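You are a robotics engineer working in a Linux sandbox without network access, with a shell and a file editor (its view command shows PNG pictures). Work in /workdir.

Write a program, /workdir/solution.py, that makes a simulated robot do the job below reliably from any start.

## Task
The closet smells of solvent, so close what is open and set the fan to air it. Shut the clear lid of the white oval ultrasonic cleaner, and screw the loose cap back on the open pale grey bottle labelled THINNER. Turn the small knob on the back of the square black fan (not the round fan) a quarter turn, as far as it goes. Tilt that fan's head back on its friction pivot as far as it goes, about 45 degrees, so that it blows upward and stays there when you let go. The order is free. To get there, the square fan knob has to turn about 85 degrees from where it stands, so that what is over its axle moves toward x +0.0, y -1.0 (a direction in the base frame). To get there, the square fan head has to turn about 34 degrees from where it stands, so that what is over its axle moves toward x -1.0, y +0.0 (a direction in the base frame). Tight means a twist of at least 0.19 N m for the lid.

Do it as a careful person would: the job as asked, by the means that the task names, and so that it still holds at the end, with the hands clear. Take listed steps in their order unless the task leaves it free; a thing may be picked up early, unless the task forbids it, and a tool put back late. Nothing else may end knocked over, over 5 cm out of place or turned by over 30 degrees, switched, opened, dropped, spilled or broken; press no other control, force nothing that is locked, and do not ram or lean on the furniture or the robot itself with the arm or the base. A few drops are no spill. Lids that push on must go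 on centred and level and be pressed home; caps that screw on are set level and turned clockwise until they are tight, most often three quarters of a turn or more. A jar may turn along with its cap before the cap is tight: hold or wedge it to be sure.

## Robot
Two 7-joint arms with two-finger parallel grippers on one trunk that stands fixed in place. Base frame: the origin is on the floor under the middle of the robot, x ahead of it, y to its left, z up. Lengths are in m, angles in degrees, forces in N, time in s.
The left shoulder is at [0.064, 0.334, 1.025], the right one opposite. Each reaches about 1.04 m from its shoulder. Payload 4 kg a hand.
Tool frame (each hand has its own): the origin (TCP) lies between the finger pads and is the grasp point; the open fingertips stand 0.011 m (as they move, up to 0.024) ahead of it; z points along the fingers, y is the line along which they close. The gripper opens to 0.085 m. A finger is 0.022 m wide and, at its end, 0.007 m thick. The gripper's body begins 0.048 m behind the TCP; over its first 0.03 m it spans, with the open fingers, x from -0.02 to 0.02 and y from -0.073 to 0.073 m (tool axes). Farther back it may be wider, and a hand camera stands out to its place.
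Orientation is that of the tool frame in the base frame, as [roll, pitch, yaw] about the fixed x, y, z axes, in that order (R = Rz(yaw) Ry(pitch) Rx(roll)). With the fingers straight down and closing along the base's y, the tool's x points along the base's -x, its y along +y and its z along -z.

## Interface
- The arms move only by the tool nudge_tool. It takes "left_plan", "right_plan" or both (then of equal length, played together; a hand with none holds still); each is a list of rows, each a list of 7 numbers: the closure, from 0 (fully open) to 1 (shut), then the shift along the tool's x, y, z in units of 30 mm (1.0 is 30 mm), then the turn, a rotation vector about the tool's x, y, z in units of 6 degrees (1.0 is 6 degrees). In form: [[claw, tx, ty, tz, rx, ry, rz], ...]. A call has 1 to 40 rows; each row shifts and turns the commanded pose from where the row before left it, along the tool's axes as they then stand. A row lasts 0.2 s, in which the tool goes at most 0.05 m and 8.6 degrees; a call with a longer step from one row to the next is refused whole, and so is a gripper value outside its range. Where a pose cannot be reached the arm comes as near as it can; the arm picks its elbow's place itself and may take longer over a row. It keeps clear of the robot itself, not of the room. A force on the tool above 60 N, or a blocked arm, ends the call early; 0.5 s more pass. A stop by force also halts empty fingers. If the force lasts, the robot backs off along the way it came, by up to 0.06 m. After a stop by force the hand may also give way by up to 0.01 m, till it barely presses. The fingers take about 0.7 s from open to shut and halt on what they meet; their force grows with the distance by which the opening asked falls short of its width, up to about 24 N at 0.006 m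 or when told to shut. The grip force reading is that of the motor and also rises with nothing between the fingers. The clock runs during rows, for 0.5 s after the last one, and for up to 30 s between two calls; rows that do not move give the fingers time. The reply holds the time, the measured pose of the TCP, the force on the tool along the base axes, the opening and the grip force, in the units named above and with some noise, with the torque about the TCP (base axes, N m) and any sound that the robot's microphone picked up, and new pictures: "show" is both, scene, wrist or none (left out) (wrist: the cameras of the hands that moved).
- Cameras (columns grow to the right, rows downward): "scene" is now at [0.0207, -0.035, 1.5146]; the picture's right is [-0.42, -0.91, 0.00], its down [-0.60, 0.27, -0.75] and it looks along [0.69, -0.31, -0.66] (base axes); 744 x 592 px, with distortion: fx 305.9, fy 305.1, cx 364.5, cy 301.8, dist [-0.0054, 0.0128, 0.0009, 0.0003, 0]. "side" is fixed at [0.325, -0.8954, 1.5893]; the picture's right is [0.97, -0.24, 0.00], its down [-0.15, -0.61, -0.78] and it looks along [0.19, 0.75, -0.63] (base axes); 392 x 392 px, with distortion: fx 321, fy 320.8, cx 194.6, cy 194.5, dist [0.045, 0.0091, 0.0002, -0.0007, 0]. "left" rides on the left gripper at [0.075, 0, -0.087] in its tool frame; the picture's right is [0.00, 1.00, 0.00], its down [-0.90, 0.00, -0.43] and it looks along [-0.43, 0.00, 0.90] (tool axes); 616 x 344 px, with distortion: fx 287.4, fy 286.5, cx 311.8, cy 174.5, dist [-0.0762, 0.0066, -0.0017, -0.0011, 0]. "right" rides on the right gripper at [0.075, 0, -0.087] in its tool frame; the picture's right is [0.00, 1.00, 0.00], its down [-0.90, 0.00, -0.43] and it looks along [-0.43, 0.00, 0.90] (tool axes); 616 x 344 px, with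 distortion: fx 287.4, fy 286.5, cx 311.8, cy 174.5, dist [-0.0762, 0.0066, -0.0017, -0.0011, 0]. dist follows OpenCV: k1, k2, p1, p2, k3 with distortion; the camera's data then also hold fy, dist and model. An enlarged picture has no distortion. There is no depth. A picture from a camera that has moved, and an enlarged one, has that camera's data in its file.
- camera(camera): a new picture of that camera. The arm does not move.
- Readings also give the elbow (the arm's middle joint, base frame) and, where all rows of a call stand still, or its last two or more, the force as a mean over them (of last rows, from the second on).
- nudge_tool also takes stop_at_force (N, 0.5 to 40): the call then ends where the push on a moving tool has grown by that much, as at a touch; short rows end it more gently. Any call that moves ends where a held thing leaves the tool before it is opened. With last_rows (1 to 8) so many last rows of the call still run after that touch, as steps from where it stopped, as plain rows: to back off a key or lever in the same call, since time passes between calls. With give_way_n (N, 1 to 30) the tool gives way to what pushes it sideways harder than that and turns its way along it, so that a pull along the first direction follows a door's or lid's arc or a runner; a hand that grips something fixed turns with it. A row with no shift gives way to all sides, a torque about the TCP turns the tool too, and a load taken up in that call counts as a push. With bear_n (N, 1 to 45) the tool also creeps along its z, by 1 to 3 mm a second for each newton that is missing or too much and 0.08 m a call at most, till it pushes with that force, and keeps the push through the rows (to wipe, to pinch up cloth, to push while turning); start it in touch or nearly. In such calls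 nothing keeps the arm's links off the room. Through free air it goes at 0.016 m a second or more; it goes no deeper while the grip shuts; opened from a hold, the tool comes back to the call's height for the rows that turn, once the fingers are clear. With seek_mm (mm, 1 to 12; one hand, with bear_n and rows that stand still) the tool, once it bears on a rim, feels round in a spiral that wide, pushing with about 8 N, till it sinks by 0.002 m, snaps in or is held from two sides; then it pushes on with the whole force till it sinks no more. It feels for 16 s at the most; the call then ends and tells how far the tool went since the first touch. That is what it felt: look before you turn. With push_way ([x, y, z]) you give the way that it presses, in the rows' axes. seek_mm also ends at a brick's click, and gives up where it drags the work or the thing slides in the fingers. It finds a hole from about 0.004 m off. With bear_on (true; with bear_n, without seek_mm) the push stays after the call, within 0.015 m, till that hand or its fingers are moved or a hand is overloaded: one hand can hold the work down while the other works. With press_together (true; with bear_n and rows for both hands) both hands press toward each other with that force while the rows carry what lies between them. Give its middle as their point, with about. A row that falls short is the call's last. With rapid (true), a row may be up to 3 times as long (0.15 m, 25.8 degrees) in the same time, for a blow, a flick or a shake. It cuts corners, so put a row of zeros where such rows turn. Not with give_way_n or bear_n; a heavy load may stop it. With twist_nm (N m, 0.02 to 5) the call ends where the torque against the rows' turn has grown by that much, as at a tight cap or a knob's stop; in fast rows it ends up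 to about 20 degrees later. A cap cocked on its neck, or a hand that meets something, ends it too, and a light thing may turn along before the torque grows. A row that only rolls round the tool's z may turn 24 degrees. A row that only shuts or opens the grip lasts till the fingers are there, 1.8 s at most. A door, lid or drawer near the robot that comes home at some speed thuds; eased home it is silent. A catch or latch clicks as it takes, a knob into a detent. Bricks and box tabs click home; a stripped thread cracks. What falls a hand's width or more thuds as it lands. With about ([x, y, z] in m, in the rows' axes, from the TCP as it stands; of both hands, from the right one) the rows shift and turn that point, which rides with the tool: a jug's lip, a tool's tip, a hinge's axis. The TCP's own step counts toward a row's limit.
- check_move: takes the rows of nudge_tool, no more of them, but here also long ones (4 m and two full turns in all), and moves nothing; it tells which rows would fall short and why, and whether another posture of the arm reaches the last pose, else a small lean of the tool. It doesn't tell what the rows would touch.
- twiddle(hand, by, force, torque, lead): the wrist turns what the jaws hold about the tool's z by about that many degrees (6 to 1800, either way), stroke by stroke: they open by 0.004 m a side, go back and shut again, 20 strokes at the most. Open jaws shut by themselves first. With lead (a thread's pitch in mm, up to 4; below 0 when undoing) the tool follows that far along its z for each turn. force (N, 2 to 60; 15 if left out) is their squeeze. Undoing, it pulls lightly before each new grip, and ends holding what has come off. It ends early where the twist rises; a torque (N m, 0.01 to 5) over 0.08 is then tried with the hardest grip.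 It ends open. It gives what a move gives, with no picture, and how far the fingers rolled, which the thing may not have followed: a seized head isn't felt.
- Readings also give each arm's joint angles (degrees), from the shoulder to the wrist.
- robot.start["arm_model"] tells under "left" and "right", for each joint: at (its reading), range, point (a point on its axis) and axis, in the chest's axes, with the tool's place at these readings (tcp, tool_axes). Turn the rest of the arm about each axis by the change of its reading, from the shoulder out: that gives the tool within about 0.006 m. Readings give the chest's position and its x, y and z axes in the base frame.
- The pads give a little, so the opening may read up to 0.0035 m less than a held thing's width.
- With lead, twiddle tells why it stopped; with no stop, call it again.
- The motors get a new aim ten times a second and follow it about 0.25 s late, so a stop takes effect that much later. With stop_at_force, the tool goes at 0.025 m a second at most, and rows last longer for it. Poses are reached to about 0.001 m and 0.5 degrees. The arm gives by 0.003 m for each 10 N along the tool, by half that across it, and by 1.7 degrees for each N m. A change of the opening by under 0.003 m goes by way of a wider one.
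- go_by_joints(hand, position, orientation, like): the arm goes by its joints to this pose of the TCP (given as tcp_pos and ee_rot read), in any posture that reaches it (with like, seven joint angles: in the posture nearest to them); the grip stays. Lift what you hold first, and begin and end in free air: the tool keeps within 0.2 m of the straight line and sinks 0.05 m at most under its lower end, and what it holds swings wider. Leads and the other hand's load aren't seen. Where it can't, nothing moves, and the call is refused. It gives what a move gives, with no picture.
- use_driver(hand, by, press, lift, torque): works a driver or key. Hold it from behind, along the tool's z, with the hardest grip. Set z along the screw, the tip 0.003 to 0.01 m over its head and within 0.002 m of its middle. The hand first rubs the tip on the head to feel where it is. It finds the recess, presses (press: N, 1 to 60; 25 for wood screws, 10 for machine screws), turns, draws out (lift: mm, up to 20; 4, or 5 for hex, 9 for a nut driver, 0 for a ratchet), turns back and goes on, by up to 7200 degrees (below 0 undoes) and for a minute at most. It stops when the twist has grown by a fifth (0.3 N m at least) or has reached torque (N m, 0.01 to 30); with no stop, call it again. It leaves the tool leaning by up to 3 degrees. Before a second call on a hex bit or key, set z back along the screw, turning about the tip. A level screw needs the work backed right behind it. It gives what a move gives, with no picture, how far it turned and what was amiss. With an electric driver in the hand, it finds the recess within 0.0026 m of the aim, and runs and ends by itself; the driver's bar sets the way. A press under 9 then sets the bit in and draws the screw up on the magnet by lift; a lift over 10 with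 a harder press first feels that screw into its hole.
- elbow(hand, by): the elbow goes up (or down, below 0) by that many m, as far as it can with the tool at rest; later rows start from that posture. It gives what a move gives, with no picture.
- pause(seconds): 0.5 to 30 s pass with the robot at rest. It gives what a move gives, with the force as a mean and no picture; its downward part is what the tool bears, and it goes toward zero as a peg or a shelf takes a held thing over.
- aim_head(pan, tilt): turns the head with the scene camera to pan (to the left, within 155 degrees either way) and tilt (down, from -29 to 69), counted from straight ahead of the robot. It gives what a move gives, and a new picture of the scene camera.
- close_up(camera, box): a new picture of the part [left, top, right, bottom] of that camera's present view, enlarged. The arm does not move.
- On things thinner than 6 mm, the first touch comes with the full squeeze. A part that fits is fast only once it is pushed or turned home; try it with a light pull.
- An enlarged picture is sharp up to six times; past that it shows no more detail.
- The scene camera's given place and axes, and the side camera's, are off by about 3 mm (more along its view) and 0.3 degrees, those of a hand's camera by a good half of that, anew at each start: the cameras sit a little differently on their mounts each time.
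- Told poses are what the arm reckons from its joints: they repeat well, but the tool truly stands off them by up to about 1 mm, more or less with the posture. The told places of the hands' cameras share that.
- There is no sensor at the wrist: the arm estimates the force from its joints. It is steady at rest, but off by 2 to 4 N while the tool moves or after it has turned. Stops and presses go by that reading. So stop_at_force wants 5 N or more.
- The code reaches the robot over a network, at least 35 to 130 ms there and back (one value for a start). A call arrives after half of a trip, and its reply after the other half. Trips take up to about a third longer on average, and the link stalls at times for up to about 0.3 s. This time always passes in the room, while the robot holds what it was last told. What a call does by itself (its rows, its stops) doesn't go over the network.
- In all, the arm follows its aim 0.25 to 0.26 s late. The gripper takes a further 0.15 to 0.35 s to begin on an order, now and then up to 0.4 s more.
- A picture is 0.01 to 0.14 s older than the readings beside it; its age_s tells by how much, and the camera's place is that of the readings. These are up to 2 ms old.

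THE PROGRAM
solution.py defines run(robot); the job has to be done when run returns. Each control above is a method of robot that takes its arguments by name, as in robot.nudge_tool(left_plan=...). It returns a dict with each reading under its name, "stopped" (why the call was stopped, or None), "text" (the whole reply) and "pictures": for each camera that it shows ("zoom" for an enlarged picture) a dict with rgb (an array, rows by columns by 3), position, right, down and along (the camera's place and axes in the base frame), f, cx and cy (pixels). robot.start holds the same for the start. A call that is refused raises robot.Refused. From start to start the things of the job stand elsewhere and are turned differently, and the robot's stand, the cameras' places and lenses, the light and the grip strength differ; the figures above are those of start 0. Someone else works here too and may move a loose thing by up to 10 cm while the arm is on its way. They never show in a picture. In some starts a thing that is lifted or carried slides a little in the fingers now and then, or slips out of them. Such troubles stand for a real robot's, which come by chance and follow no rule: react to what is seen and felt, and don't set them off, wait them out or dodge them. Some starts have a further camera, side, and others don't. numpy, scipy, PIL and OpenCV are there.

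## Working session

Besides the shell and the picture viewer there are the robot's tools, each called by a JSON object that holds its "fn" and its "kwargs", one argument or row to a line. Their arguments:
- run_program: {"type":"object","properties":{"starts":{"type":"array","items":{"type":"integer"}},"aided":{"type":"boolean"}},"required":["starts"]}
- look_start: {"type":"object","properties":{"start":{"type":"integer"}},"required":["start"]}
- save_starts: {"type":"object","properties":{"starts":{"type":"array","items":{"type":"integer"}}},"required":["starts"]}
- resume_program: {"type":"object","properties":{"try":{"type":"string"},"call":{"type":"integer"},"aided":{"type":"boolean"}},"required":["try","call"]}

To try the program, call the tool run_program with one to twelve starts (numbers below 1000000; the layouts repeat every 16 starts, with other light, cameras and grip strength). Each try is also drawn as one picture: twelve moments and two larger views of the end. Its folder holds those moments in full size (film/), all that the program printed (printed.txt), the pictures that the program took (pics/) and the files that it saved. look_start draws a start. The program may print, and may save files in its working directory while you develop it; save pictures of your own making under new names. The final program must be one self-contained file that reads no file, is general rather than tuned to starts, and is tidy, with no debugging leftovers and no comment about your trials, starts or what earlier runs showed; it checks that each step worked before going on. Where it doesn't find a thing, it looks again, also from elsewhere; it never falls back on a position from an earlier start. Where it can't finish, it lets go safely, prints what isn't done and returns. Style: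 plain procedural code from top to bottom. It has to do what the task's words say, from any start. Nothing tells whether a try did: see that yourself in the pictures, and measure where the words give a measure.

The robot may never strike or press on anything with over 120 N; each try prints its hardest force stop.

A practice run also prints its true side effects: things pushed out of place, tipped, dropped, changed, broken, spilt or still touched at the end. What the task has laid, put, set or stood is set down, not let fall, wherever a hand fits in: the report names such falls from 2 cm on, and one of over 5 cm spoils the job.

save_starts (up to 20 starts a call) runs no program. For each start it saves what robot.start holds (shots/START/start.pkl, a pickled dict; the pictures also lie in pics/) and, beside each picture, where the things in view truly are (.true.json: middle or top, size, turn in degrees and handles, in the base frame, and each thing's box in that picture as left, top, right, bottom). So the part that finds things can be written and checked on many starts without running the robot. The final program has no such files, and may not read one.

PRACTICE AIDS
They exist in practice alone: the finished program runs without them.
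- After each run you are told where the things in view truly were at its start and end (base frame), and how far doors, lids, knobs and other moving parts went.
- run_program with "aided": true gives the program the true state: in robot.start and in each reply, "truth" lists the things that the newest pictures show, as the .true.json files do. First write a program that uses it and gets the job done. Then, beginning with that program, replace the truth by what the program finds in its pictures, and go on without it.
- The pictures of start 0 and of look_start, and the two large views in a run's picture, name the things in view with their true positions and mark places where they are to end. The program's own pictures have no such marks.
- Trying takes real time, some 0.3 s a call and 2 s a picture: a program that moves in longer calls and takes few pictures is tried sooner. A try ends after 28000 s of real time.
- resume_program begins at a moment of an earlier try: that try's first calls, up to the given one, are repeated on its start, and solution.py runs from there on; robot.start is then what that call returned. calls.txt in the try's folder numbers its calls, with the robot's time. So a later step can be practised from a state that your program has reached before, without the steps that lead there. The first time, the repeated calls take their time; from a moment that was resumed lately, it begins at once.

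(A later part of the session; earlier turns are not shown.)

```bash
cd /workdir; ls -R runs | head -80; cat runs/002_start1/calls.txt; head -c 3000 runs/002_start1/printed.txt
cat > dev/mont.py <<'E'
import sys
from PIL import Image, ImageDraw
import numpy as np
# usage: mont.py out cols scale gamma files...
out,cols,scale,gamma=sys.argv[1],int(sys.argv[2]),float(sys.argv[3]),float(sys.argv[4])
fs=sys.argv[5:]
ims=[Image.open(f).convert('RGB') for f in fs]
ims=[i.resize((int(i.width*scale),int(i.height*scale)),Image.LANCZOS) for i in ims]
w=max(i.width for i in ims);h=max(i.height for i in ims)
W=Image.new('RGB',(w*cols,h*((len(ims)+cols-1)//cols)))
for k,i in enumerate(ims):
    i=Image.fromarray((255*(np.asarray(i)/255.)**gamma).astype(np.uint8))
    ImageDraw.Draw(i).text((3,3),fs[k][-40:],fill=(255,255,0))
    W.paste(i,((k%cols)*w,(k//cols)*h))
W.save(out)
E
```

```text
runs:
002_start1

runs/002_start1:
calls.txt
film
film.png
pics
printed.txt
solution.py

runs/002_start1/film:
00_0s.png
01_3s.png
02_3s.png
03_5s.png
04_5s.png
05_7s.png
06_7s.png
07_10s.png
08_10s.png
09_14s.png
10_14s.png
11_14s.png

runs/002_start1/pics:
000_left.json
000_left.png
000_right.json
000_right.png
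000_scene.json
000_scene.png
000_side.json
000_side.png
001_zoom.json
001_zoom.png
002_zoom.json
002_zoom.png
003_zoom.json
003_zoom.png
004_zoom.json
004_zoom.png
005_zoom.json
005_zoom.png
006_zoom.json
006_zoom.png
007_zoom.json
007_zoom.png
008_zoom.json
008_zoom.png
009_scene.json
009_scene.png
010_scene.json
010_scene.png
011_scene.json
011_scene.png
012_scene.json
012_scene.png
013_scene.json
013_scene.png
1 0.1 s close_up
2 0.2 s close_up
3 0.3 s close_up
4 0.5 s close_up
5 0.6 s close_up
6 0.7 s close_up
7 0.8 s close_up
8 0.9 s close_up
9 2.7 s aim_head
10 4.8 s aim_head
11 6.6 s aim_head
12 9.9 s aim_head
13 14.1 s aim_head
dict_keys(['stopped', 'text', 'time_s', 'left_tcp_pos', 'left_ee_rot', 'left_contact_force', 'left_torque', 'left_gripper_width', 'left_gripper_force', 'left_joint angles', 'left_elbow', 'right_tcp_pos', 'right_ee_rot', 'right_contact_force', 'right_torque', 'right_gripper_width', 'right_gripper_force', 'right_joint angles', 'right_elbow', 'chest position', 'chest axes', 'head pan, tilt', 'truth', 'pictures', 'arm_model'])
[{'name': 'ultrasonic cleaner lid', 'centre': [0.868, -0.237, 0.99], 'handles': [[0.869, -0.237, 1.054]], 'moves': 'turns', 'axis': [0.0, 1.0, 0.0], 'pivot': [0.866, -0.237, 0.921], 'now': 94.0, 'shut_open': [0.0, 100.0]}, {'name': 'thinner bottle', 'centre': [0.522, 0.078, 0.894], 'size': [0.056, 0.056, 0.188], 'yaw': -102.0, 'tilt': 0, 'foot_top_z': [0.8, 0.988]}, {'name': 'square fan knob', 'centre': [0.487, -0.479, 0.936], 'handles': [[0.485, -0.479, 0.935]], 'moves': 'turns', 'axis': [0.99, 0.0, 0.14], 'pivot': [0.493, -0.479, 0.937], 'now': 0.0, 'shut_open': [0.0, 90.0]}, {'name': 'square fan head', 'centre': [0.522, -0.52, 0.895], 'handles': [[0.51, -0.52, 0.963]], 'moves': 'turns', 'axis': [0.0, -1.0, 0.0], 'pivot':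 [0.52, -0.52, 0.895], 'now': 8.0, 'shut_open': [-30.0, 45.0]}, {'name': 'tapered printer hood', 'centre': [0.706, 0.082, 1.104], 'size': [0.224, 0.201, 0.295], 'yaw': -91.0, 'tilt': 0, 'foot_top_z': [0.957, 1.252]}, {'name': 'support raft', 'centre': [0.67, 0.125, 1.279], 'size': [0.03, 0.04, 0.048], 'yaw': -90.0, 'tilt': 0, 'foot_top_z': [1.255, 1.303]}, {'name': 'parts tray', 'centre': [0.7, 0.094, 1.277], 'size': [0.198, 0.168, 0.05], 'yaw': -91.0, 'tilt': 0, 'foot_top_z': [1.252, 1.302]}, {'name': 'tapered printer clean button', 'centre': [0.601, 0.053, 0.849], 'handles': [[0.6, 0.053, 0.849]], 'moves': 'slides', 'axis': [1.0, -0.02, 0.0], 'now': -0.0, 'shut_open': [0.0, 0.002]}, {'name': 'tapered printer print button', 'centre': [0.602, 0.088, 0.849], 'handles': [[0.6, 0.088, 0.849]], 'moves': 'slides', 'axis': [1.0, -0.02, 0.0], 'now': -0.0, 'shut_open': [0.0, 0.002]}, {'name': 'tapered printer power button', 'centre': [0.603, 0.123, 0.849], 'handles': [[0.601, 0.123, 0.849]], 'moves': 'slides', 'axis': [1.0, -0.02, 0.0], 'now': -0.0, 'shut_open': [0.0, 0.002]}, {'name': 'lid', 'centre': [0.45, 0.11, 0.811], 'size': [0.031, 0.031, 0.022], 'yaw': -90.0, 'tilt': 0, 'foot_top_z': [0.8, 0.822]}, {'name': 'wash jar lid', 'centre': [0.672, -0.103, 0.887], 'size': [0.103, 0.103, 0.017], 'yaw': -90.0, 'tilt': 0, 'foot_top_z': [0.878, 0.895]}, {'name': 'tapered printer', 'centre': [0.706, 0.082, 1.015], 'size': [0.228, 0.205, 0.43], 'yaw': -91.0, 'tilt': 0, 'foot_top_z': [0.8, 1.23]}, {'name': 'nozzle case', 'centre': [0.5, 0.158, 0.808], 'size': [0.028, 0.06, 0.016], 'yaw': -102.0, 'tilt': 0, 'foot_top_z': [0.8, 0.816]}, {'name': 'drill bit card', 'centre': [0.805, -0.09, 1.304], 'size': [0.062, 0.004, 0.125], 'yaw': -90.0, 'tilt': 27, 'foot_top_z': [1.234, 1.373]}, {'name':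 'printed paddle', 'centre': [0.568,
```

```bash
cd /workdir; P=runs/002_start1/pics; python3 dev/mont.py dev/a.png 2 1 0.65 $P/00[1-4]_zoom.png; python3 dev/mont.py dev/b.png 4 1 0.65 $P/00[5-8]_zoom.png; python3 dev/mont.py dev/c.png 3 0.7 0.8 $P/009_scene.png $P/01*_scene.png
```

```text
(no output)
```

View /workdir/dev/a.png

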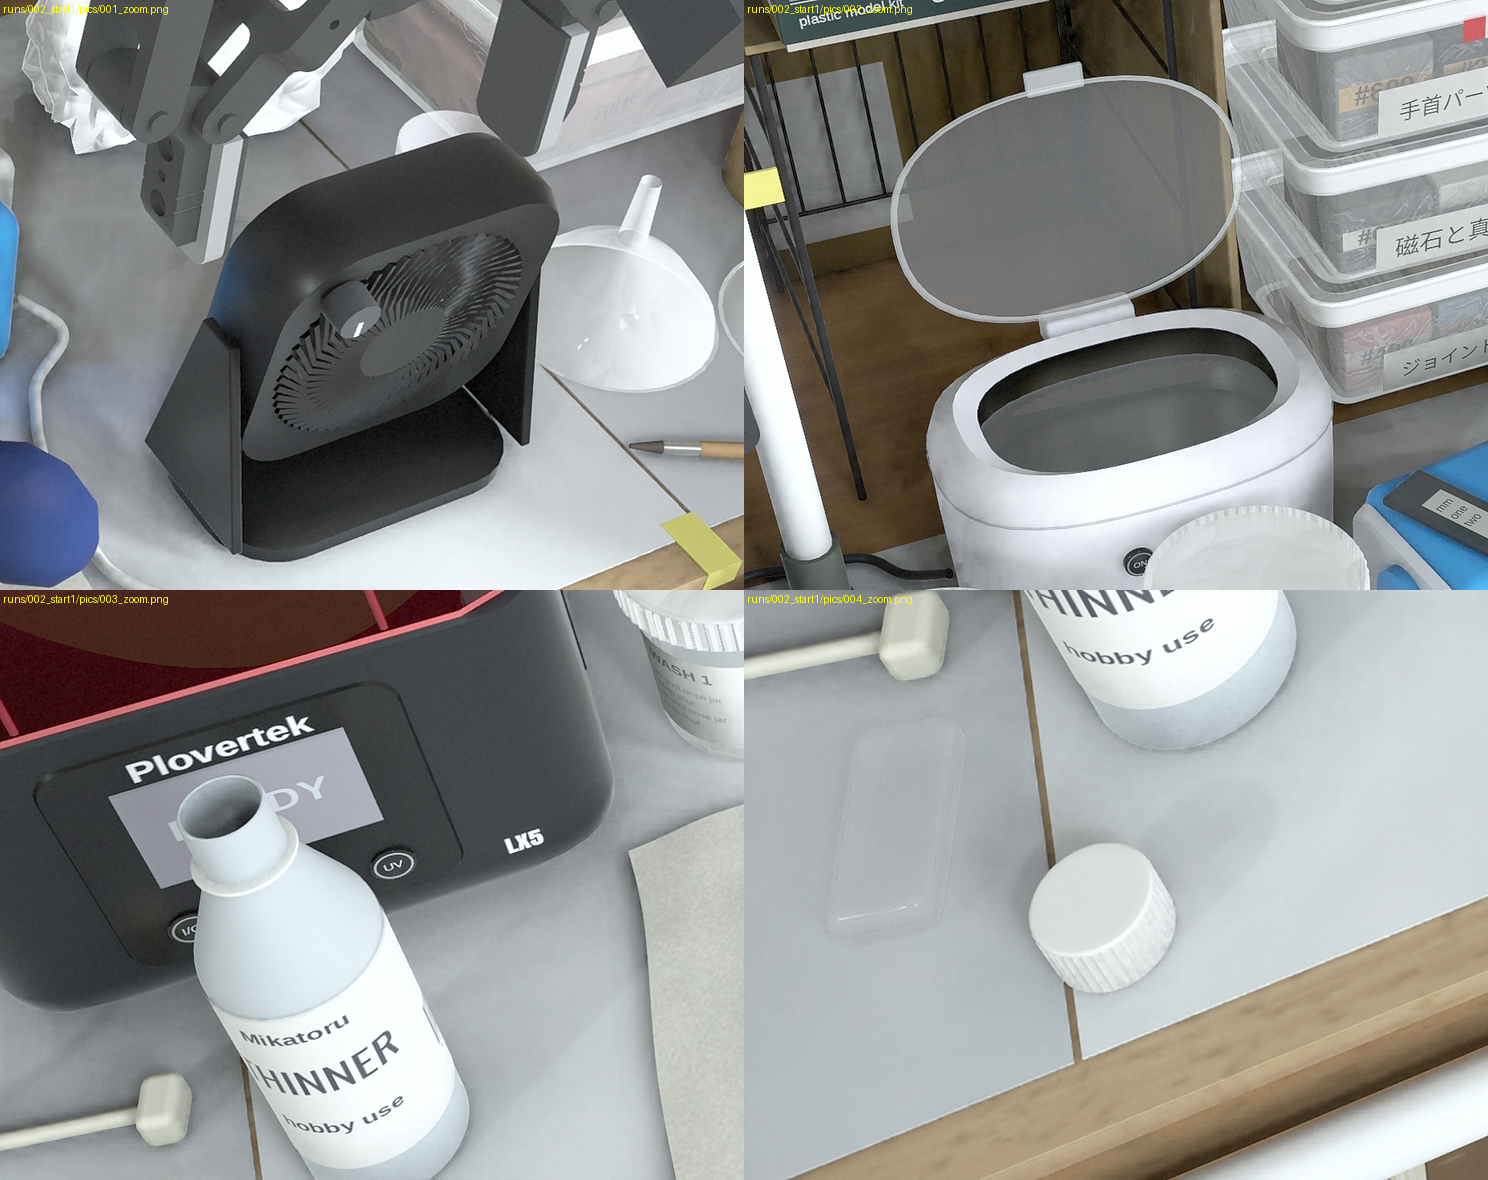

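View /workdir/dev/b.png

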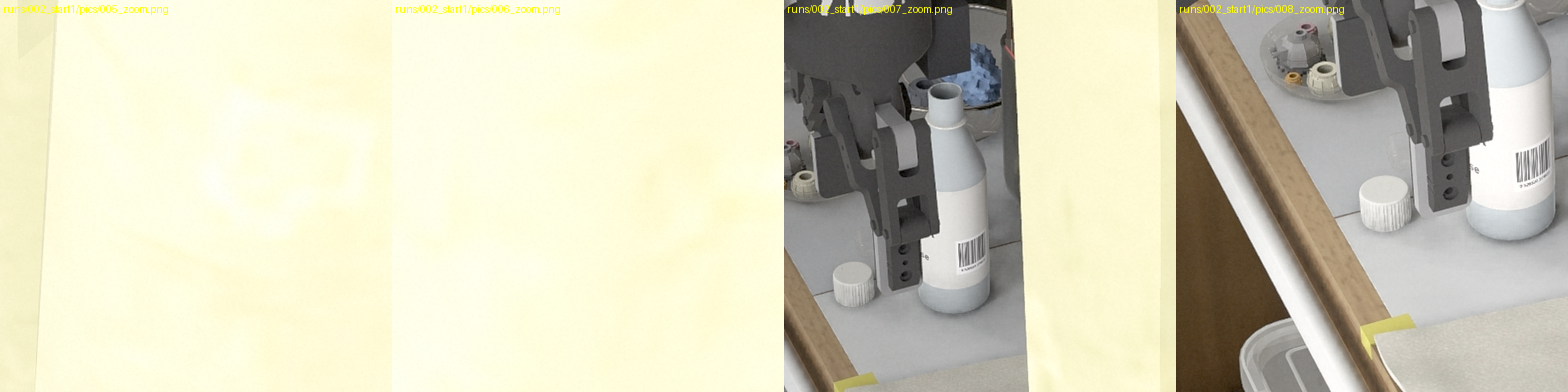

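View /workdir/dev/c.png

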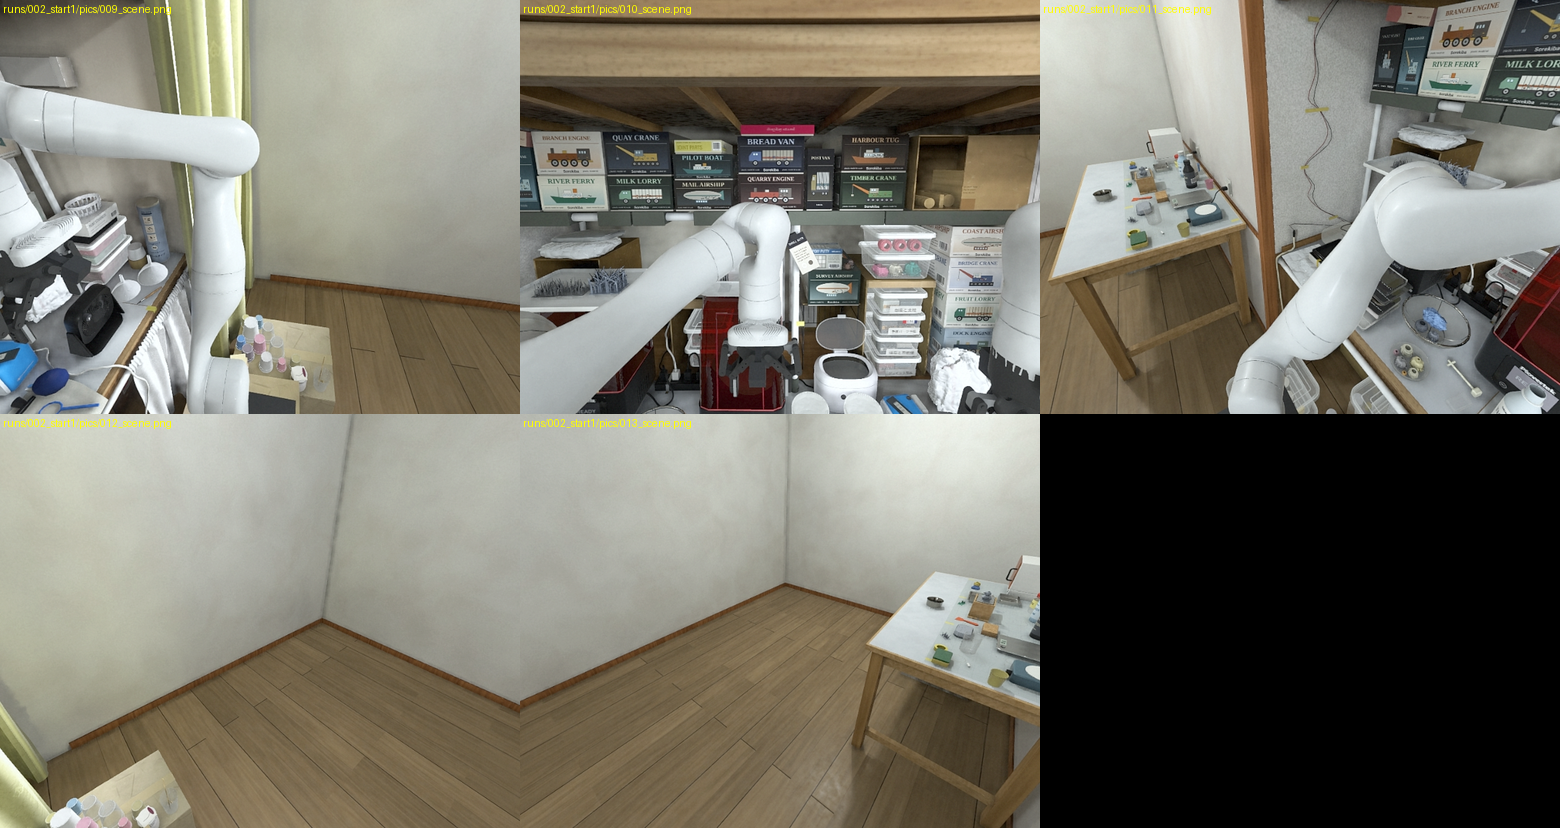

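View /workdir/runs/002_start1/film.png

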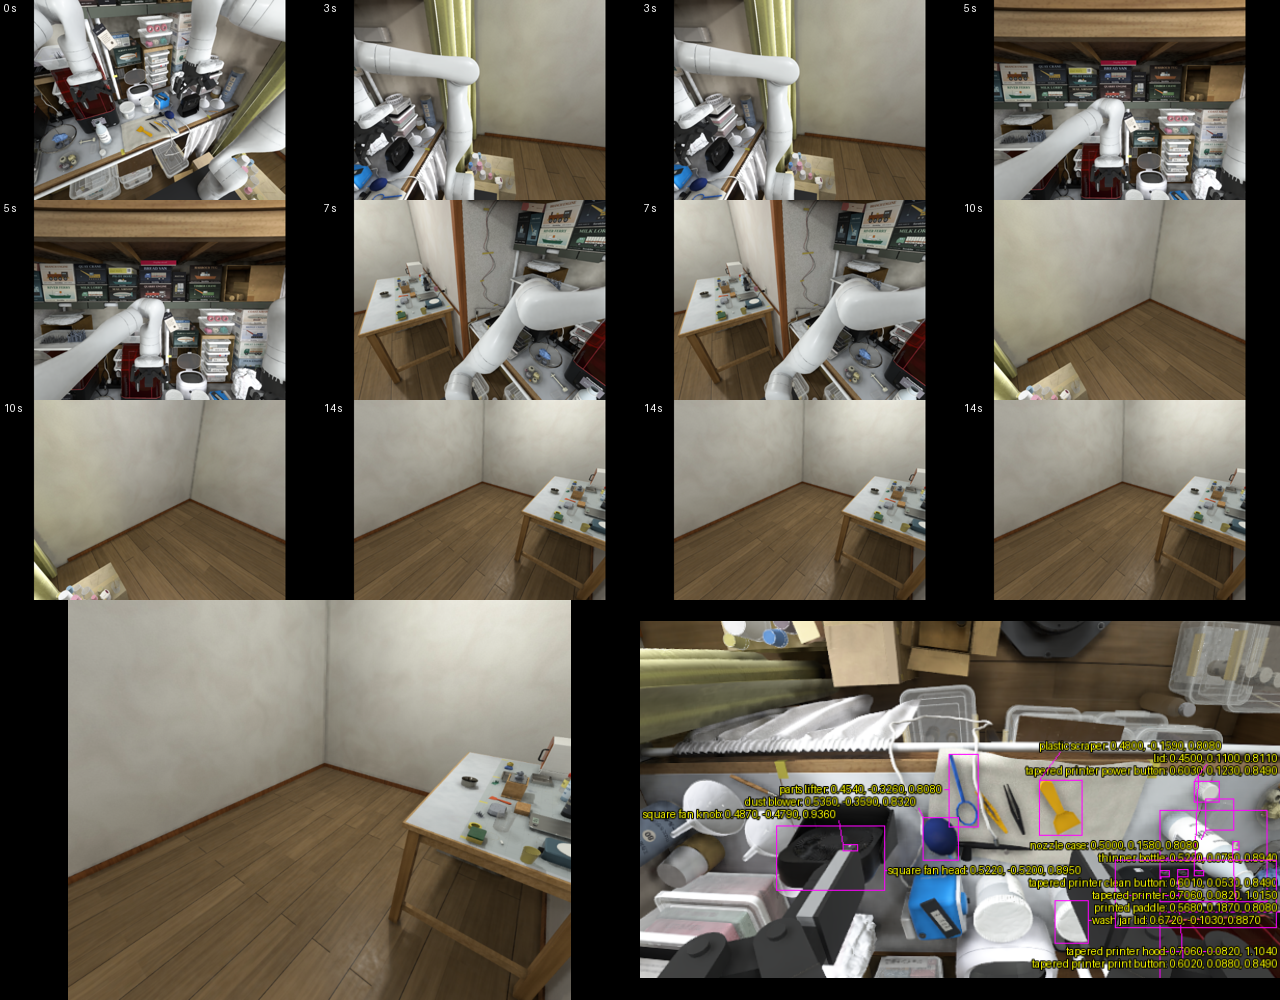

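```bash
cd /workdir; python3 - <<'E'
import json,glob
seen={}
for s in [0,1,6,9,12,13,16,17]:
    for f in glob.glob(f'shots/{s}/pics/*.true.json'):
        for x in json.load(open(f))['things']:
            x.pop('box',0); seen.setdefault(x['name'],x)
for v in seen.values(): print(v)
for s in range(20):
    for f in glob.glob(f'shots/{s}/pics/*.true.json'):
        for x in json.load(open(f))['things']:
            if x['name'] not in seen or x['name']=='square fan': print(s,x); seen[x['name']]=x
E
cat > dev/kin.py <<'E'
import pickle, numpy as np
from scipy.spatial.transform import Rotation as Ro
from scipy.optimize import least_squares
D=pickle.load(open('/workdir/shots/0/start.pkl','rb'))
AM=D['arm_model']; CH=np.array(D['chest position'])
def rod(a,t):
    K=np.array([[0,-a[2],a[1]],[a[2],0,-a[0]],[-a[1],a[0],0]])
    return np.eye(3)+np.sin(t)*K+(1-np.cos(t))*K@K
def fk(hand,q):
    m=AM[hand];R=np.eye(3);t=np.zeros(3);pts=[]
    for i in range(7):
        p=np.array(m['point'][i]);a=np.array(m['axis'][i]);a=a/np.linalg.norm(a)
        pts.append(R@p+t+CH)
        Ri=rod(a,np.radians(q[i]-m['at'][i]))
        t=t+R@(p-Ri@p);R=R@Ri
    return R@np.array(m['tcp'])+t+CH, R@np.array(m['tool_axes']).T, np.array(pts)
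LO=np.array(AM['left']['range'])[:,0];HI=np.array(AM['left']['range'])[:,1]
def ik(hand,p,R,q0,w=0.0005):
    q0=np.clip(q0,LO+.01,HI-.01)
    def f(q):
        P,Q,_=fk(hand,q)
        return np.r_[(P-p)*100,Ro.from_matrix(Q@R.T).as_rotvec()*30,w*(q-q0)]
    r=least_squares(f,q0,bounds=(LO,HI))
    return r.x,np.linalg.norm(r.fun[:3])*10,np.degrees(np.linalg.norm(r.fun[3:6])/30)
def frame(z,x):
    z=np.array(z,float);z/=np.linalg.norm(z);x=np.array(x,float);x=x-z*(x@z);x/=np.linalg.norm(x)
    return np.c_[x,np.cross(z,x),z]
if __name__=='__main__':
    np.set_printoptions(precision=3,suppress=True,linewidth=200)
    for s in range(20):
        d=pickle.load(open(f'/workdir/shots/{s}/start.pkl','rb'))
        print(s,[ (d[h+'_joint angles'],(fk(h,d[h+'_joint angles'])[0]-d[h+'_tcp_pos']).round(4).tolist(), d[h+'_ee_rot']) for h in ['left','right']])
E
python3 dev/kin.py
```

```text
{'name': 'ultrasonic cleaner lid', 'centre': [0.868, -0.237, 0.99], 'handles': [[0.869, -0.237, 1.054]], 'moves': 'turns', 'axis': [0.0, 1.0, 0.0], 'pivot': [0.866, -0.237, 0.921], 'now': 94.0, 'shut_open': [0.0, 100.0]}
{'name': 'thinner bottle', 'centre': [0.546, 0.059, 0.894], 'size': [0.056, 0.056, 0.188], 'yaw': -95.0, 'tilt': 0, 'foot_top_z': [0.8, 0.988]}
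{'name': 'square fan knob', 'centre': [0.487, -0.479, 0.936], 'handles': [[0.485, -0.479, 0.935]], 'moves': 'turns', 'axis': [0.99, 0.0, 0.14], 'pivot': [0.493, -0.479, 0.937], 'now': 0.0, 'shut_open': [0.0, 90.0]}
{'name': 'square fan head', 'centre': [0.522, -0.52, 0.895], 'handles': [[0.51, -0.52, 0.963]], 'moves': 'turns', 'axis': [0.0, -1.0, 0.0], 'pivot': [0.52, -0.52, 0.895], 'now': 8.0, 'shut_open': [-30.0, 45.0]}
{'name': 'support raft', 'centre': [0.69, 0.04, 1.294], 'size': [0.04, 0.05, 0.078], 'yaw': -90.0, 'tilt': 0, 'foot_top_z': [1.255, 1.333]}
{'name': 'tapered printer hood', 'centre': [0.706, 0.082, 1.104], 'size': [0.224, 0.201, 0.295], 'yaw': -91.0, 'tilt': 0, 'foot_top_z': [0.957, 1.252]}
{'name': 'parts tray', 'centre': [0.7, 0.094, 1.277], 'size': [0.198, 0.168, 0.05], 'yaw': -91.0, 'tilt': 0, 'foot_top_z': [1.252, 1.302]}
{'name': 'wash jar lid', 'centre': [0.672, -0.103, 0.887], 'size': [0.103, 0.103, 0.017], 'yaw': -90.0, 'tilt': 0, 'foot_top_z': [0.878, 0.895]}
{'name': 'tapered printer clean button', 'centre': [0.601, 0.053, 0.849], 'handles': [[0.6, 0.053, 0.849]], 'moves': 'slides', 'axis': [1.0, -0.02, 0.0], 'now': -0.0, 'shut_open': [0.0, 0.002]}
{'name': 'plastic scraper', 'centre': [0.48, -0.159, 0.808], 'size': [0.112, 0.048, 0.006], 'yaw': -148.0, 'tilt': 0, 'foot_top_z': [0.805, 0.811]}
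{'name': 'drill bit card', 'centre': [0.805, -0.09, 1.304], 'size': [0.062, 0.004, 0.125], 'yaw': -90.0, 'tilt': 27, 'foot_top_z': [1.234, 1.373]}
{'name': 'lid', 'centre': [0.45, 0.11, 0.811], 'size': [0.031, 0.031, 0.022], 'yaw': -90.0, 'tilt': 0, 'foot_top_z': [0.8, 0.822]}
{'name': 'tapered printer power button', 'centre': [0.603, 0.123, 0.849], 'handles': [[0.601, 0.123, 0.849]], 'moves': 'slides', 'axis': [1.0, -0.02, 0.0], 'now': -0.0, 'shut_open': [0.0, 0.002]}
{'name': 'tapered printer', 'centre': [0.706, 0.082, 1.015], 'size': [0.228, 0.205, 0.43], 'yaw': -91.0, 'tilt': 0, 'foot_top_z': [0.8, 1.23]}
{'name': 'wash jar', 'centre': [0.672, -0.103, 0.846], 'size': [0.094, 0.094, 0.092], 'yaw': -90.0, 'tilt': 0, 'foot_top_z': [0.8, 0.892]}
{'name': 'tapered printer print button', 'centre': [0.602, 0.088, 0.849], 'handles': [[0.6, 0.088, 0.849]], 'moves': 'slides', 'axis': [1.0, -0.02, 0.0], 'now': -0.0, 'shut_open': [0.0, 0.002]}
{'name': 'nozzle case', 'centre': [0.5, 0.158, 0.808], 'size': [0.028, 0.06, 0.016], 'yaw': -102.0, 'tilt': 0, 'foot_top_z': [0.8, 0.816]}
{'name': 'printed paddle', 'centre': [0.568, 0.187, 0.808], 'size': [0.092, 0.025, 0.017], 'yaw': -102.0, 'tilt': 0, 'foot_top_z': [0.8, 0.817]}
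{'name': 'dust blower', 'centre': [0.535, -0.358, 0.832], 'size': [0.088, 0.056, 0.056], 'yaw': -152.0, 'tilt': 1, 'foot_top_z': [0.803, 0.86]}
{'name': 'parts lifter', 'centre': [0.454, -0.326, 0.808], 'size': [0.137, 0.039, 0.006], 'yaw': -166.0, 'tilt': 1, 'foot_top_z': [0.804, 0.813]}
{'name': 'square fan', 'centre': [0.52, -0.52, 0.853], 'size': [0.153, 0.085, 0.107], 'yaw': 90.0, 'tilt': 0, 'foot_top_z': [0.8, 0.907]}
{'name': 'tweezers', 'centre': [0.494, -0.274, 0.808], 'size': [0.1, 0.012, 0.006], 'yaw': -146.0, 'tilt': 0, 'foot_top_z': [0.805, 0.811]}
{'name': 'yellow tweezers leg', 'centre': [0.498, -0.265, 0.808], 'moves': 'turns', 'axis': [0.0, 0.0, 1.0], 'pivot': [0.533, -0.244, 0.808], 'now': -0.0, 'shut_open': [0.0, 2.0]}
{'name': 'nozzle gauge', 'centre': [0.658, -0.362, 0.894], 'size': [0.03, 0.095, 0.005], 'yaw': -62.0, 'tilt': 0, 'foot_top_z': [0.892, 0.897]}
{'name': 'drying tray', 'centre': [0.725, 0.526, 1.235], 'size': [0.33, 0.235, 0.013], 'yaw': -90.0, 'tilt': 0, 'foot_top_z': [1.229, 1.242]}
{'name': 'wrapped screen', 'centre': [0.595, 0.515, 0.883], 'size': [0.142, 0.106, 0.02], 'yaw': -89.0, 'tilt': 0, 'foot_top_z': [0.873, 0.893]}
{'name': 'wrapped steel tray', 'centre': [0.586, 0.52, 0.866], 'size': [0.19, 0.145, 0.013], 'yaw': -90.0, 'tilt': 0, 'foot_top_z': [0.86, 0.873]}
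{'name': 'steel tray', 'centre': [0.575, 0.515, 0.85], 'size': [0.162, 0.127, 0.02], 'yaw': -89.0, 'tilt': 0, 'foot_top_z': [0.84, 0.86]}
{'name': 'square printer hood', 'centre': [0.772, 0.524, 1.087], 'size': [0.202, 0.196, 0.283], 'yaw': -90.0, 'tilt': 0, 'foot_top_z': [0.946, 1.229]}
{'name': 'wrapped deep tray', 'centre': [0.548, 0.504, 0.827], 'size': [0.163, 0.131, 0.025], 'yaw': -85.0, 'tilt': 0, 'foot_top_z': [0.815, 0.84]}
7 {'name': 'printed collar', 'centre': [0.51, 0.207, 0.812], 'size': [0.024, 0.023, 0.015], 'yaw': 60.0, 'tilt': 0, 'foot_top_z': [0.804, 0.819], 'box': [123, 164, 131, 172]}
8 {'name': 'square fan', 'centre': [0.47, -0.57, 0.853], 'size': [0.153, 0.085, 0.107], 'yaw': 90.0, 'tilt': 0, 'foot_top_z': [0.8, 0.907], 'box': [282, 236, 346, 288]}
8 {'name': 'square fan', 'centre': [0.47, -0.57, 0.853], 'size': [0.153, 0.085, 0.107], 'yaw': 90.0, 'tilt': 0, 'foot_top_z': [0.8, 0.907], 'box': [415, 246, 468, 287]}
8 {'name': 'square fan', 'centre': [0.47, -0.57, 0.853], 'size': [0.153, 0.085, 0.107], 'yaw': 90.0, 'tilt': 0, 'foot_top_z': [0.8, 0.907], 'box': [187, 136, 299, 197]}
8 {'name': 'square fan', 'centre': [0.47, -0.57, 0.853], 'size': [0.153, 0.085, 0.107], 'yaw': 90.0, 'tilt': 0, 'foot_top_z': [0.8, 0.907], 'box': [-11, 130, 67, 186]}
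16 {'name': 'square fan', 'centre': [0.52, -0.52, 0.853], 'size': [0.153, 0.085, 0.107], 'yaw': 90.0, 'tilt': 0, 'foot_top_z': [0.8, 0.907]}
16 {'name': 'square fan', 'centre': [0.52, -0.52, 0.853], 'size': [0.153, 0.085, 0.107], 'yaw': 90.0, 'tilt': 0, 'foot_top_z': [0.8, 0.907], 'box': [395, 321, 445, 360]}
16 {'name': 'square fan', 'centre': [0.52, -0.52, 0.853], 'size': [0.153, 0.085, 0.107], 'yaw': 90.0, 'tilt': 0, 'foot_top_z': [0.8, 0.907], 'box': [206, 184, 309, 247]}
16 {'name': 'square fan', 'centre': [0.52, -0.52, 0.853], 'size': [0.153, 0.085, 0.107], 'yaw': 90.0, 'tilt': 0, 'foot_top_z': [0.8, 0.907], 'box': [-8, 140, 97, 190]}
17 {'name': 'square fan', 'centre': [0.52, -0.52, 0.853], 'size': [0.153, 0.085, 0.107], 'yaw': 90.0, 'tilt': 0, 'foot_top_z': [0.8, 0.907], 'box': [279, 301, 348, 394]}
17 {'name': 'square fan', 'centre': [0.52, -0.52, 0.853], 'size': [0.153, 0.085, 0.107], 'yaw': 90.0, 'tilt': 0, 'foot_top_z': [0.8, 0.907], 'box': [428, 294, 488, 335]}
17 {'name': 'square fan', 'centre': [0.52, -0.52, 0.853], 'size': [0.153, 0.085, 0.107], 'yaw': 90.0, 'tilt': 0, 'foot_top_z': [0.8, 0.907], 'box': [206, 153, 314, 214]}
17 {'name': 'square fan', 'centre': [0.52, -0.52, 0.853], 'size': [0.153, 0.085, 0.107], 'yaw': 90.0, 'tilt': 0, 'foot_top_z': [0.8, 0.907]}
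0 [([43.9, 36.1, 3.7, 33.6, -2.3, 110.3, 138.4], [-0.0001, -0.0001, 0.0001], [180.0, 0.1, 179.9]), ([81.4, -19.0, 53.0, 80.0, 16.2, 110.9, 156.0], [0.0004, -0.0, -0.0], [-180.0, 0.0, -180.0])]
1 [([35.1, 28.3, -5.0, 47.3, 2.4, 104.3, 141.1], [0.0, -0.0002, 0.0003], [-179.9, 0.1, -180.0]), ([94.3, -23.8, 57.4, 87.2, 20.6, 105.1, 146.4], [0.0001, 0.0003, -0.0], [-180.0, 0.0, 180.0])]
2 [([39.0, 36.0, -10.1, 34.5, 6.2, 109.8, 134.8], [0.0002, -0.0002, 0.0001], [180.0, -0.1, -179.9]), ([-40.4, -4.2, -13.9, 84.1, -1.0, 100.0, -153.6], [0.0003, 0.0, -0.0], [180.0, -0.1, -180.0])]
3 [([37.6, 28.9, -0.9, 46.3, 0.4, 104.7, 141.8], [-0.0003, -0.0003, -0.0005], [-179.9, 0.1, -180.0]), ([2.3, 1.2, 13.7, 83.9, -0.3, 95.0, -168.7], [0.0002, 0.0002, -0.0001], [180.0, 0.0, -180.0])]
4 [([43.7, 37.0, 1.6, 32.1, -1.0, 110.9, 137.2], [0.0006, 0.0001, -0.0005], [-180.0, 0.0, -180.0]), ([-20.5, -2.1, -2.1, 87.0, -0.2, 95.1, -161.6], [0.0005, -0.0003, -0.0003], [179.9, 0.0, 180.0])]
5 [([40.6, 32.0, 1.2, 41.2, -0.6, 106.9, 140.2], [-0.0003, -0.0001, -0.0004], [179.9, 0.0, -180.0]), ([-68.5, -11.8, -46.0, 79.8, -8.9, 108.3, -159.7], [0.0001, -0.0003, 0.0003], [179.9, 0.0, -179.9])]
6 [([40.8, 32.3, 1.3, 40.7, -0.7, 107.1, 140.1], [0.0003, -0.0002, -0.0], [179.9, -0.1, -180.0]), ([80.1, -19.5, 52.5, 83.6, 16.1, 107.9, 155.7], [0.0001, -0.0005, -0.0002], [179.9, 0.0, 179.9])]
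7 [([42.5, 32.3, 5.2, 40.5, -2.9, 107.2, 141.1], [0.0, -0.0002, -0.0], [180.0, 0.0, 179.9]), ([88.0, -22.0, 55.2, 86.5, 18.6, 105.7, 150.4], [-0.0, 0.0002, -0.0003], [180.0, 0.0, -180.0])]
8 [([48.3, 26.7, -4.8, 50.1, 2.2, 103.2, 127.9], [0.0002, 0.0, -0.0], [-180.0, 0.0, 180.0]), ([-11.3, 1.8, 15.0, 83.2, -0.4, 95.0, -153.7], [0.0003, -0.0003, -0.0005], [-180.0, 0.0, 180.0])]
9 [([37.1, 30.4, -4.0, 44.0, 2.1, 105.6, 139.9], [0.0007, 0.0004, -0.0003], [-179.9, 0.0, -180.0]), ([92.7, -20.8, 57.4, 76.7, 18.9, 113.7, 150.7], [-0.0, 0.0001, -0.0003], [179.9, -0.1, 179.9])]
10 [([41.4, 31.6, 3.6, 41.6, -2.0, 106.7, 141.1], [-0.0002, -0.0004, 0.0003], [-179.9, 0.0, -180.0]), ([-122.7, -16.6, -85.4, 82.1, -16.7, 98.7, -145.0], [0.0001, 0.0001, -0.0003], [-179.8, 0.1, -179.9])]
11 [([49.6, 27.5, -2.1, 45.0, 1.0, 107.7, 128.9], [-0.0001, -0.0002, -0.0003], [179.9, -0.1, 180.0]), ([-67.5, -12.2, -41.9, 78.2, -8.6, 110.8, -156.9], [-0.0, -0.0001, -0.0002], [-180.0, 0.0, -180.0])]
12 [([42.7, 37.3, -2.1, 31.6, 1.4, 111.1, 136.2], [0.0008, 0.0005, -0.0006], [-180.0, 0.0, 179.9]), ([-124.4, -17.0, -81.7, 76.6, -17.4, 105.2, -141.6], [0.0002, -0.0003, -0.0001], [-179.9, 0.0, -180.0])]
13 [([37.3, 29.8, -2.9, 44.8, 1.5, 105.3, 140.6], [0.0, -0.0003, 0.0003], [-179.9, 0.0, 180.0]), ([-3.3, 0.0, 10.2, 84.8, -0.1, 95.1, -166.7], [0.0005, -0.0006, -0.0002], [179.9, 0.1, 179.8])]
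14 [([40.1, 33.0, -1.6, 39.5, 0.8, 107.6, 138.9], [-0.0004, -0.0002, -0.0008], [-180.0, 0.0, 180.0]), ([-55.8, -4.9, -27.2, 88.9, -2.1, 95.4, -151.6], [0.0003, 0.0003, -0.0003], [-179.8, 0.0, 179.9])]
15 [([40.1, 34.4, -4.3, 37.1, 2.6, 108.6, 137.2], [0.0001, -0.0003, -0.0006], [180.0, 0.0, -180.0]), ([-29.5, -4.6, -1.0, 78.5, -0.2, 106.2, -151.6], [0.0001, -0.0001, -0.0003], [179.9, 0.0, 180.0])]
16 [([46.9, 23.7, 2.5, 41.3, -1.1, 115.0, 134.9], [0.0001, -0.0001, 0.0001], [-180.0, 0.0, 180.0]), ([-43.0, -3.9, -18.0, 88.6, -1.2, 95.2, -155.2], [0.0001, 0.0001, 0.0], [179.9, -0.1, 179.8])]
17 [([27.4, 6.3, 53.0, 75.7, -5.0, 100.4, -155.6], [-0.0001, -0.0004, -0.0003], [179.9, 0.1, -179.8]), ([3.4, 3.0, 25.7, 82.1, -1.3, 95.2, -157.8], [-0.0002, 0.0002, -0.0002], [-180.0, 0.0, -180.0])]
18 [([41.4, 32.9, 1.8, 39.5, -1.0, 107.6, 139.8], [0.0004, 0.0005, 0.0003], [-180.0, 0.0, 180.0]), ([-119.0, -14.0, -81.6, 84.0, -14.0, 97.8, -144.2], [0.0005, 0.0002, -0.0003], [180.0, 0.1, -180.0])]
19 [([33.3, 29.6, -10.9, 45.8, 5.5, 105.0, 138.7], [-0.0001, -0.0001, -0.0005], [180.0, 0.0, 179.9]), ([-2.3, -0.6, 14.4, 75.0, 0.2, 105.6, -163.2], [-0.0001, -0.0002, -0.0001], [180.0, 0.0, -180.0])]
```

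{"fn": "save_starts", "kwargs": {
  "starts": [20,21,22,23,24,25,26,27,28,29,30,31,32,33,34,35,36,37,38,39]
}}

```text
shots/20: start.pkl, pics/000_scene.true.json, pics/000_right.true.json, pics/000_left.true.json, pics/000_side.true.json
shots/21: start.pkl, pics/000_scene.true.json, pics/000_right.true.json, pics/000_left.true.json, pics/000_side.true.json
shots/22: start.pkl, pics/000_scene.true.json, pics/000_right.true.json, pics/000_left.true.json, pics/000_side.true.json
shots/23: start.pkl, pics/000_scene.true.json, pics/000_right.true.json, pics/000_left.true.json, pics/000_side.true.json
shots/24: start.pkl, pics/000_scene.true.json, pics/000_right.true.json, pics/000_left.true.json, pics/000_side.true.json
shots/25: start.pkl, pics/000_scene.true.json, pics/000_right.true.json, pics/000_left.true.json, pics/000_side.true.json
shots/26: start.pkl, pics/000_scene.true.json, pics/000_right.true.json, pics/000_left.true.json, pics/000_side.true.json
shots/27: start.pkl, pics/000_scene.true.json, pics/000_right.true.json, pics/000_left.true.json, pics/000_side.true.json
shots/28: start.pkl, pics/000_scene.true.json, pics/000_right.true.json, pics/000_left.true.json, pics/000_side.true.json
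shots/29: start.pkl, pics/000_scene.true.json, pics/000_right.true.json, pics/000_left.true.json, pics/000_side.true.json
shots/30: start.pkl, pics/000_scene.true.json, pics/000_right.true.json, pics/000_left.true.json, pics/000_side.true.json
shots/31: start.pkl, pics/000_scene.true.json, pics/000_right.true.json, pics/000_left.true.json, pics/000_side.true.json
shots/32: start.pkl, pics/000_scene.true.json, pics/000_right.true.json, pics/000_left.true.json, pics/000_side.true.json
shots/33: start.pkl, pics/000_scene.true.json, pics/000_right.true.json, pics/000_left.true.json, pics/000_side.true.json
shots/34: start.pkl, pics/000_scene.true.json, pics/000_right.true.json, pics/000_left.true.json, pics/000_side.true.json
shots/35: start.pkl, pics/000_scene.true.json, pics/000_right.true.json, pics/000_left.true.json, pics/000_side.true.json
shots/36: start.pkl, pics/000_scene.true.json, pics/000_right.true.json, pics/000_left.true.json, pics/000_side.true.json
shots/37: start.pkl, pics/000_scene.true.json, pics/000_right.true.json, pics/000_left.true.json, pics/000_side.true.json
shots/38: start.pkl, pics/000_scene.true.json, pics/000_right.true.json, pics/000_left.true.json, pics/000_side.true.json
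shots/39: start.pkl, pics/000_scene.true.json, pics/000_right.true.json, pics/000_left.true.json, pics/000_side.true.json
```

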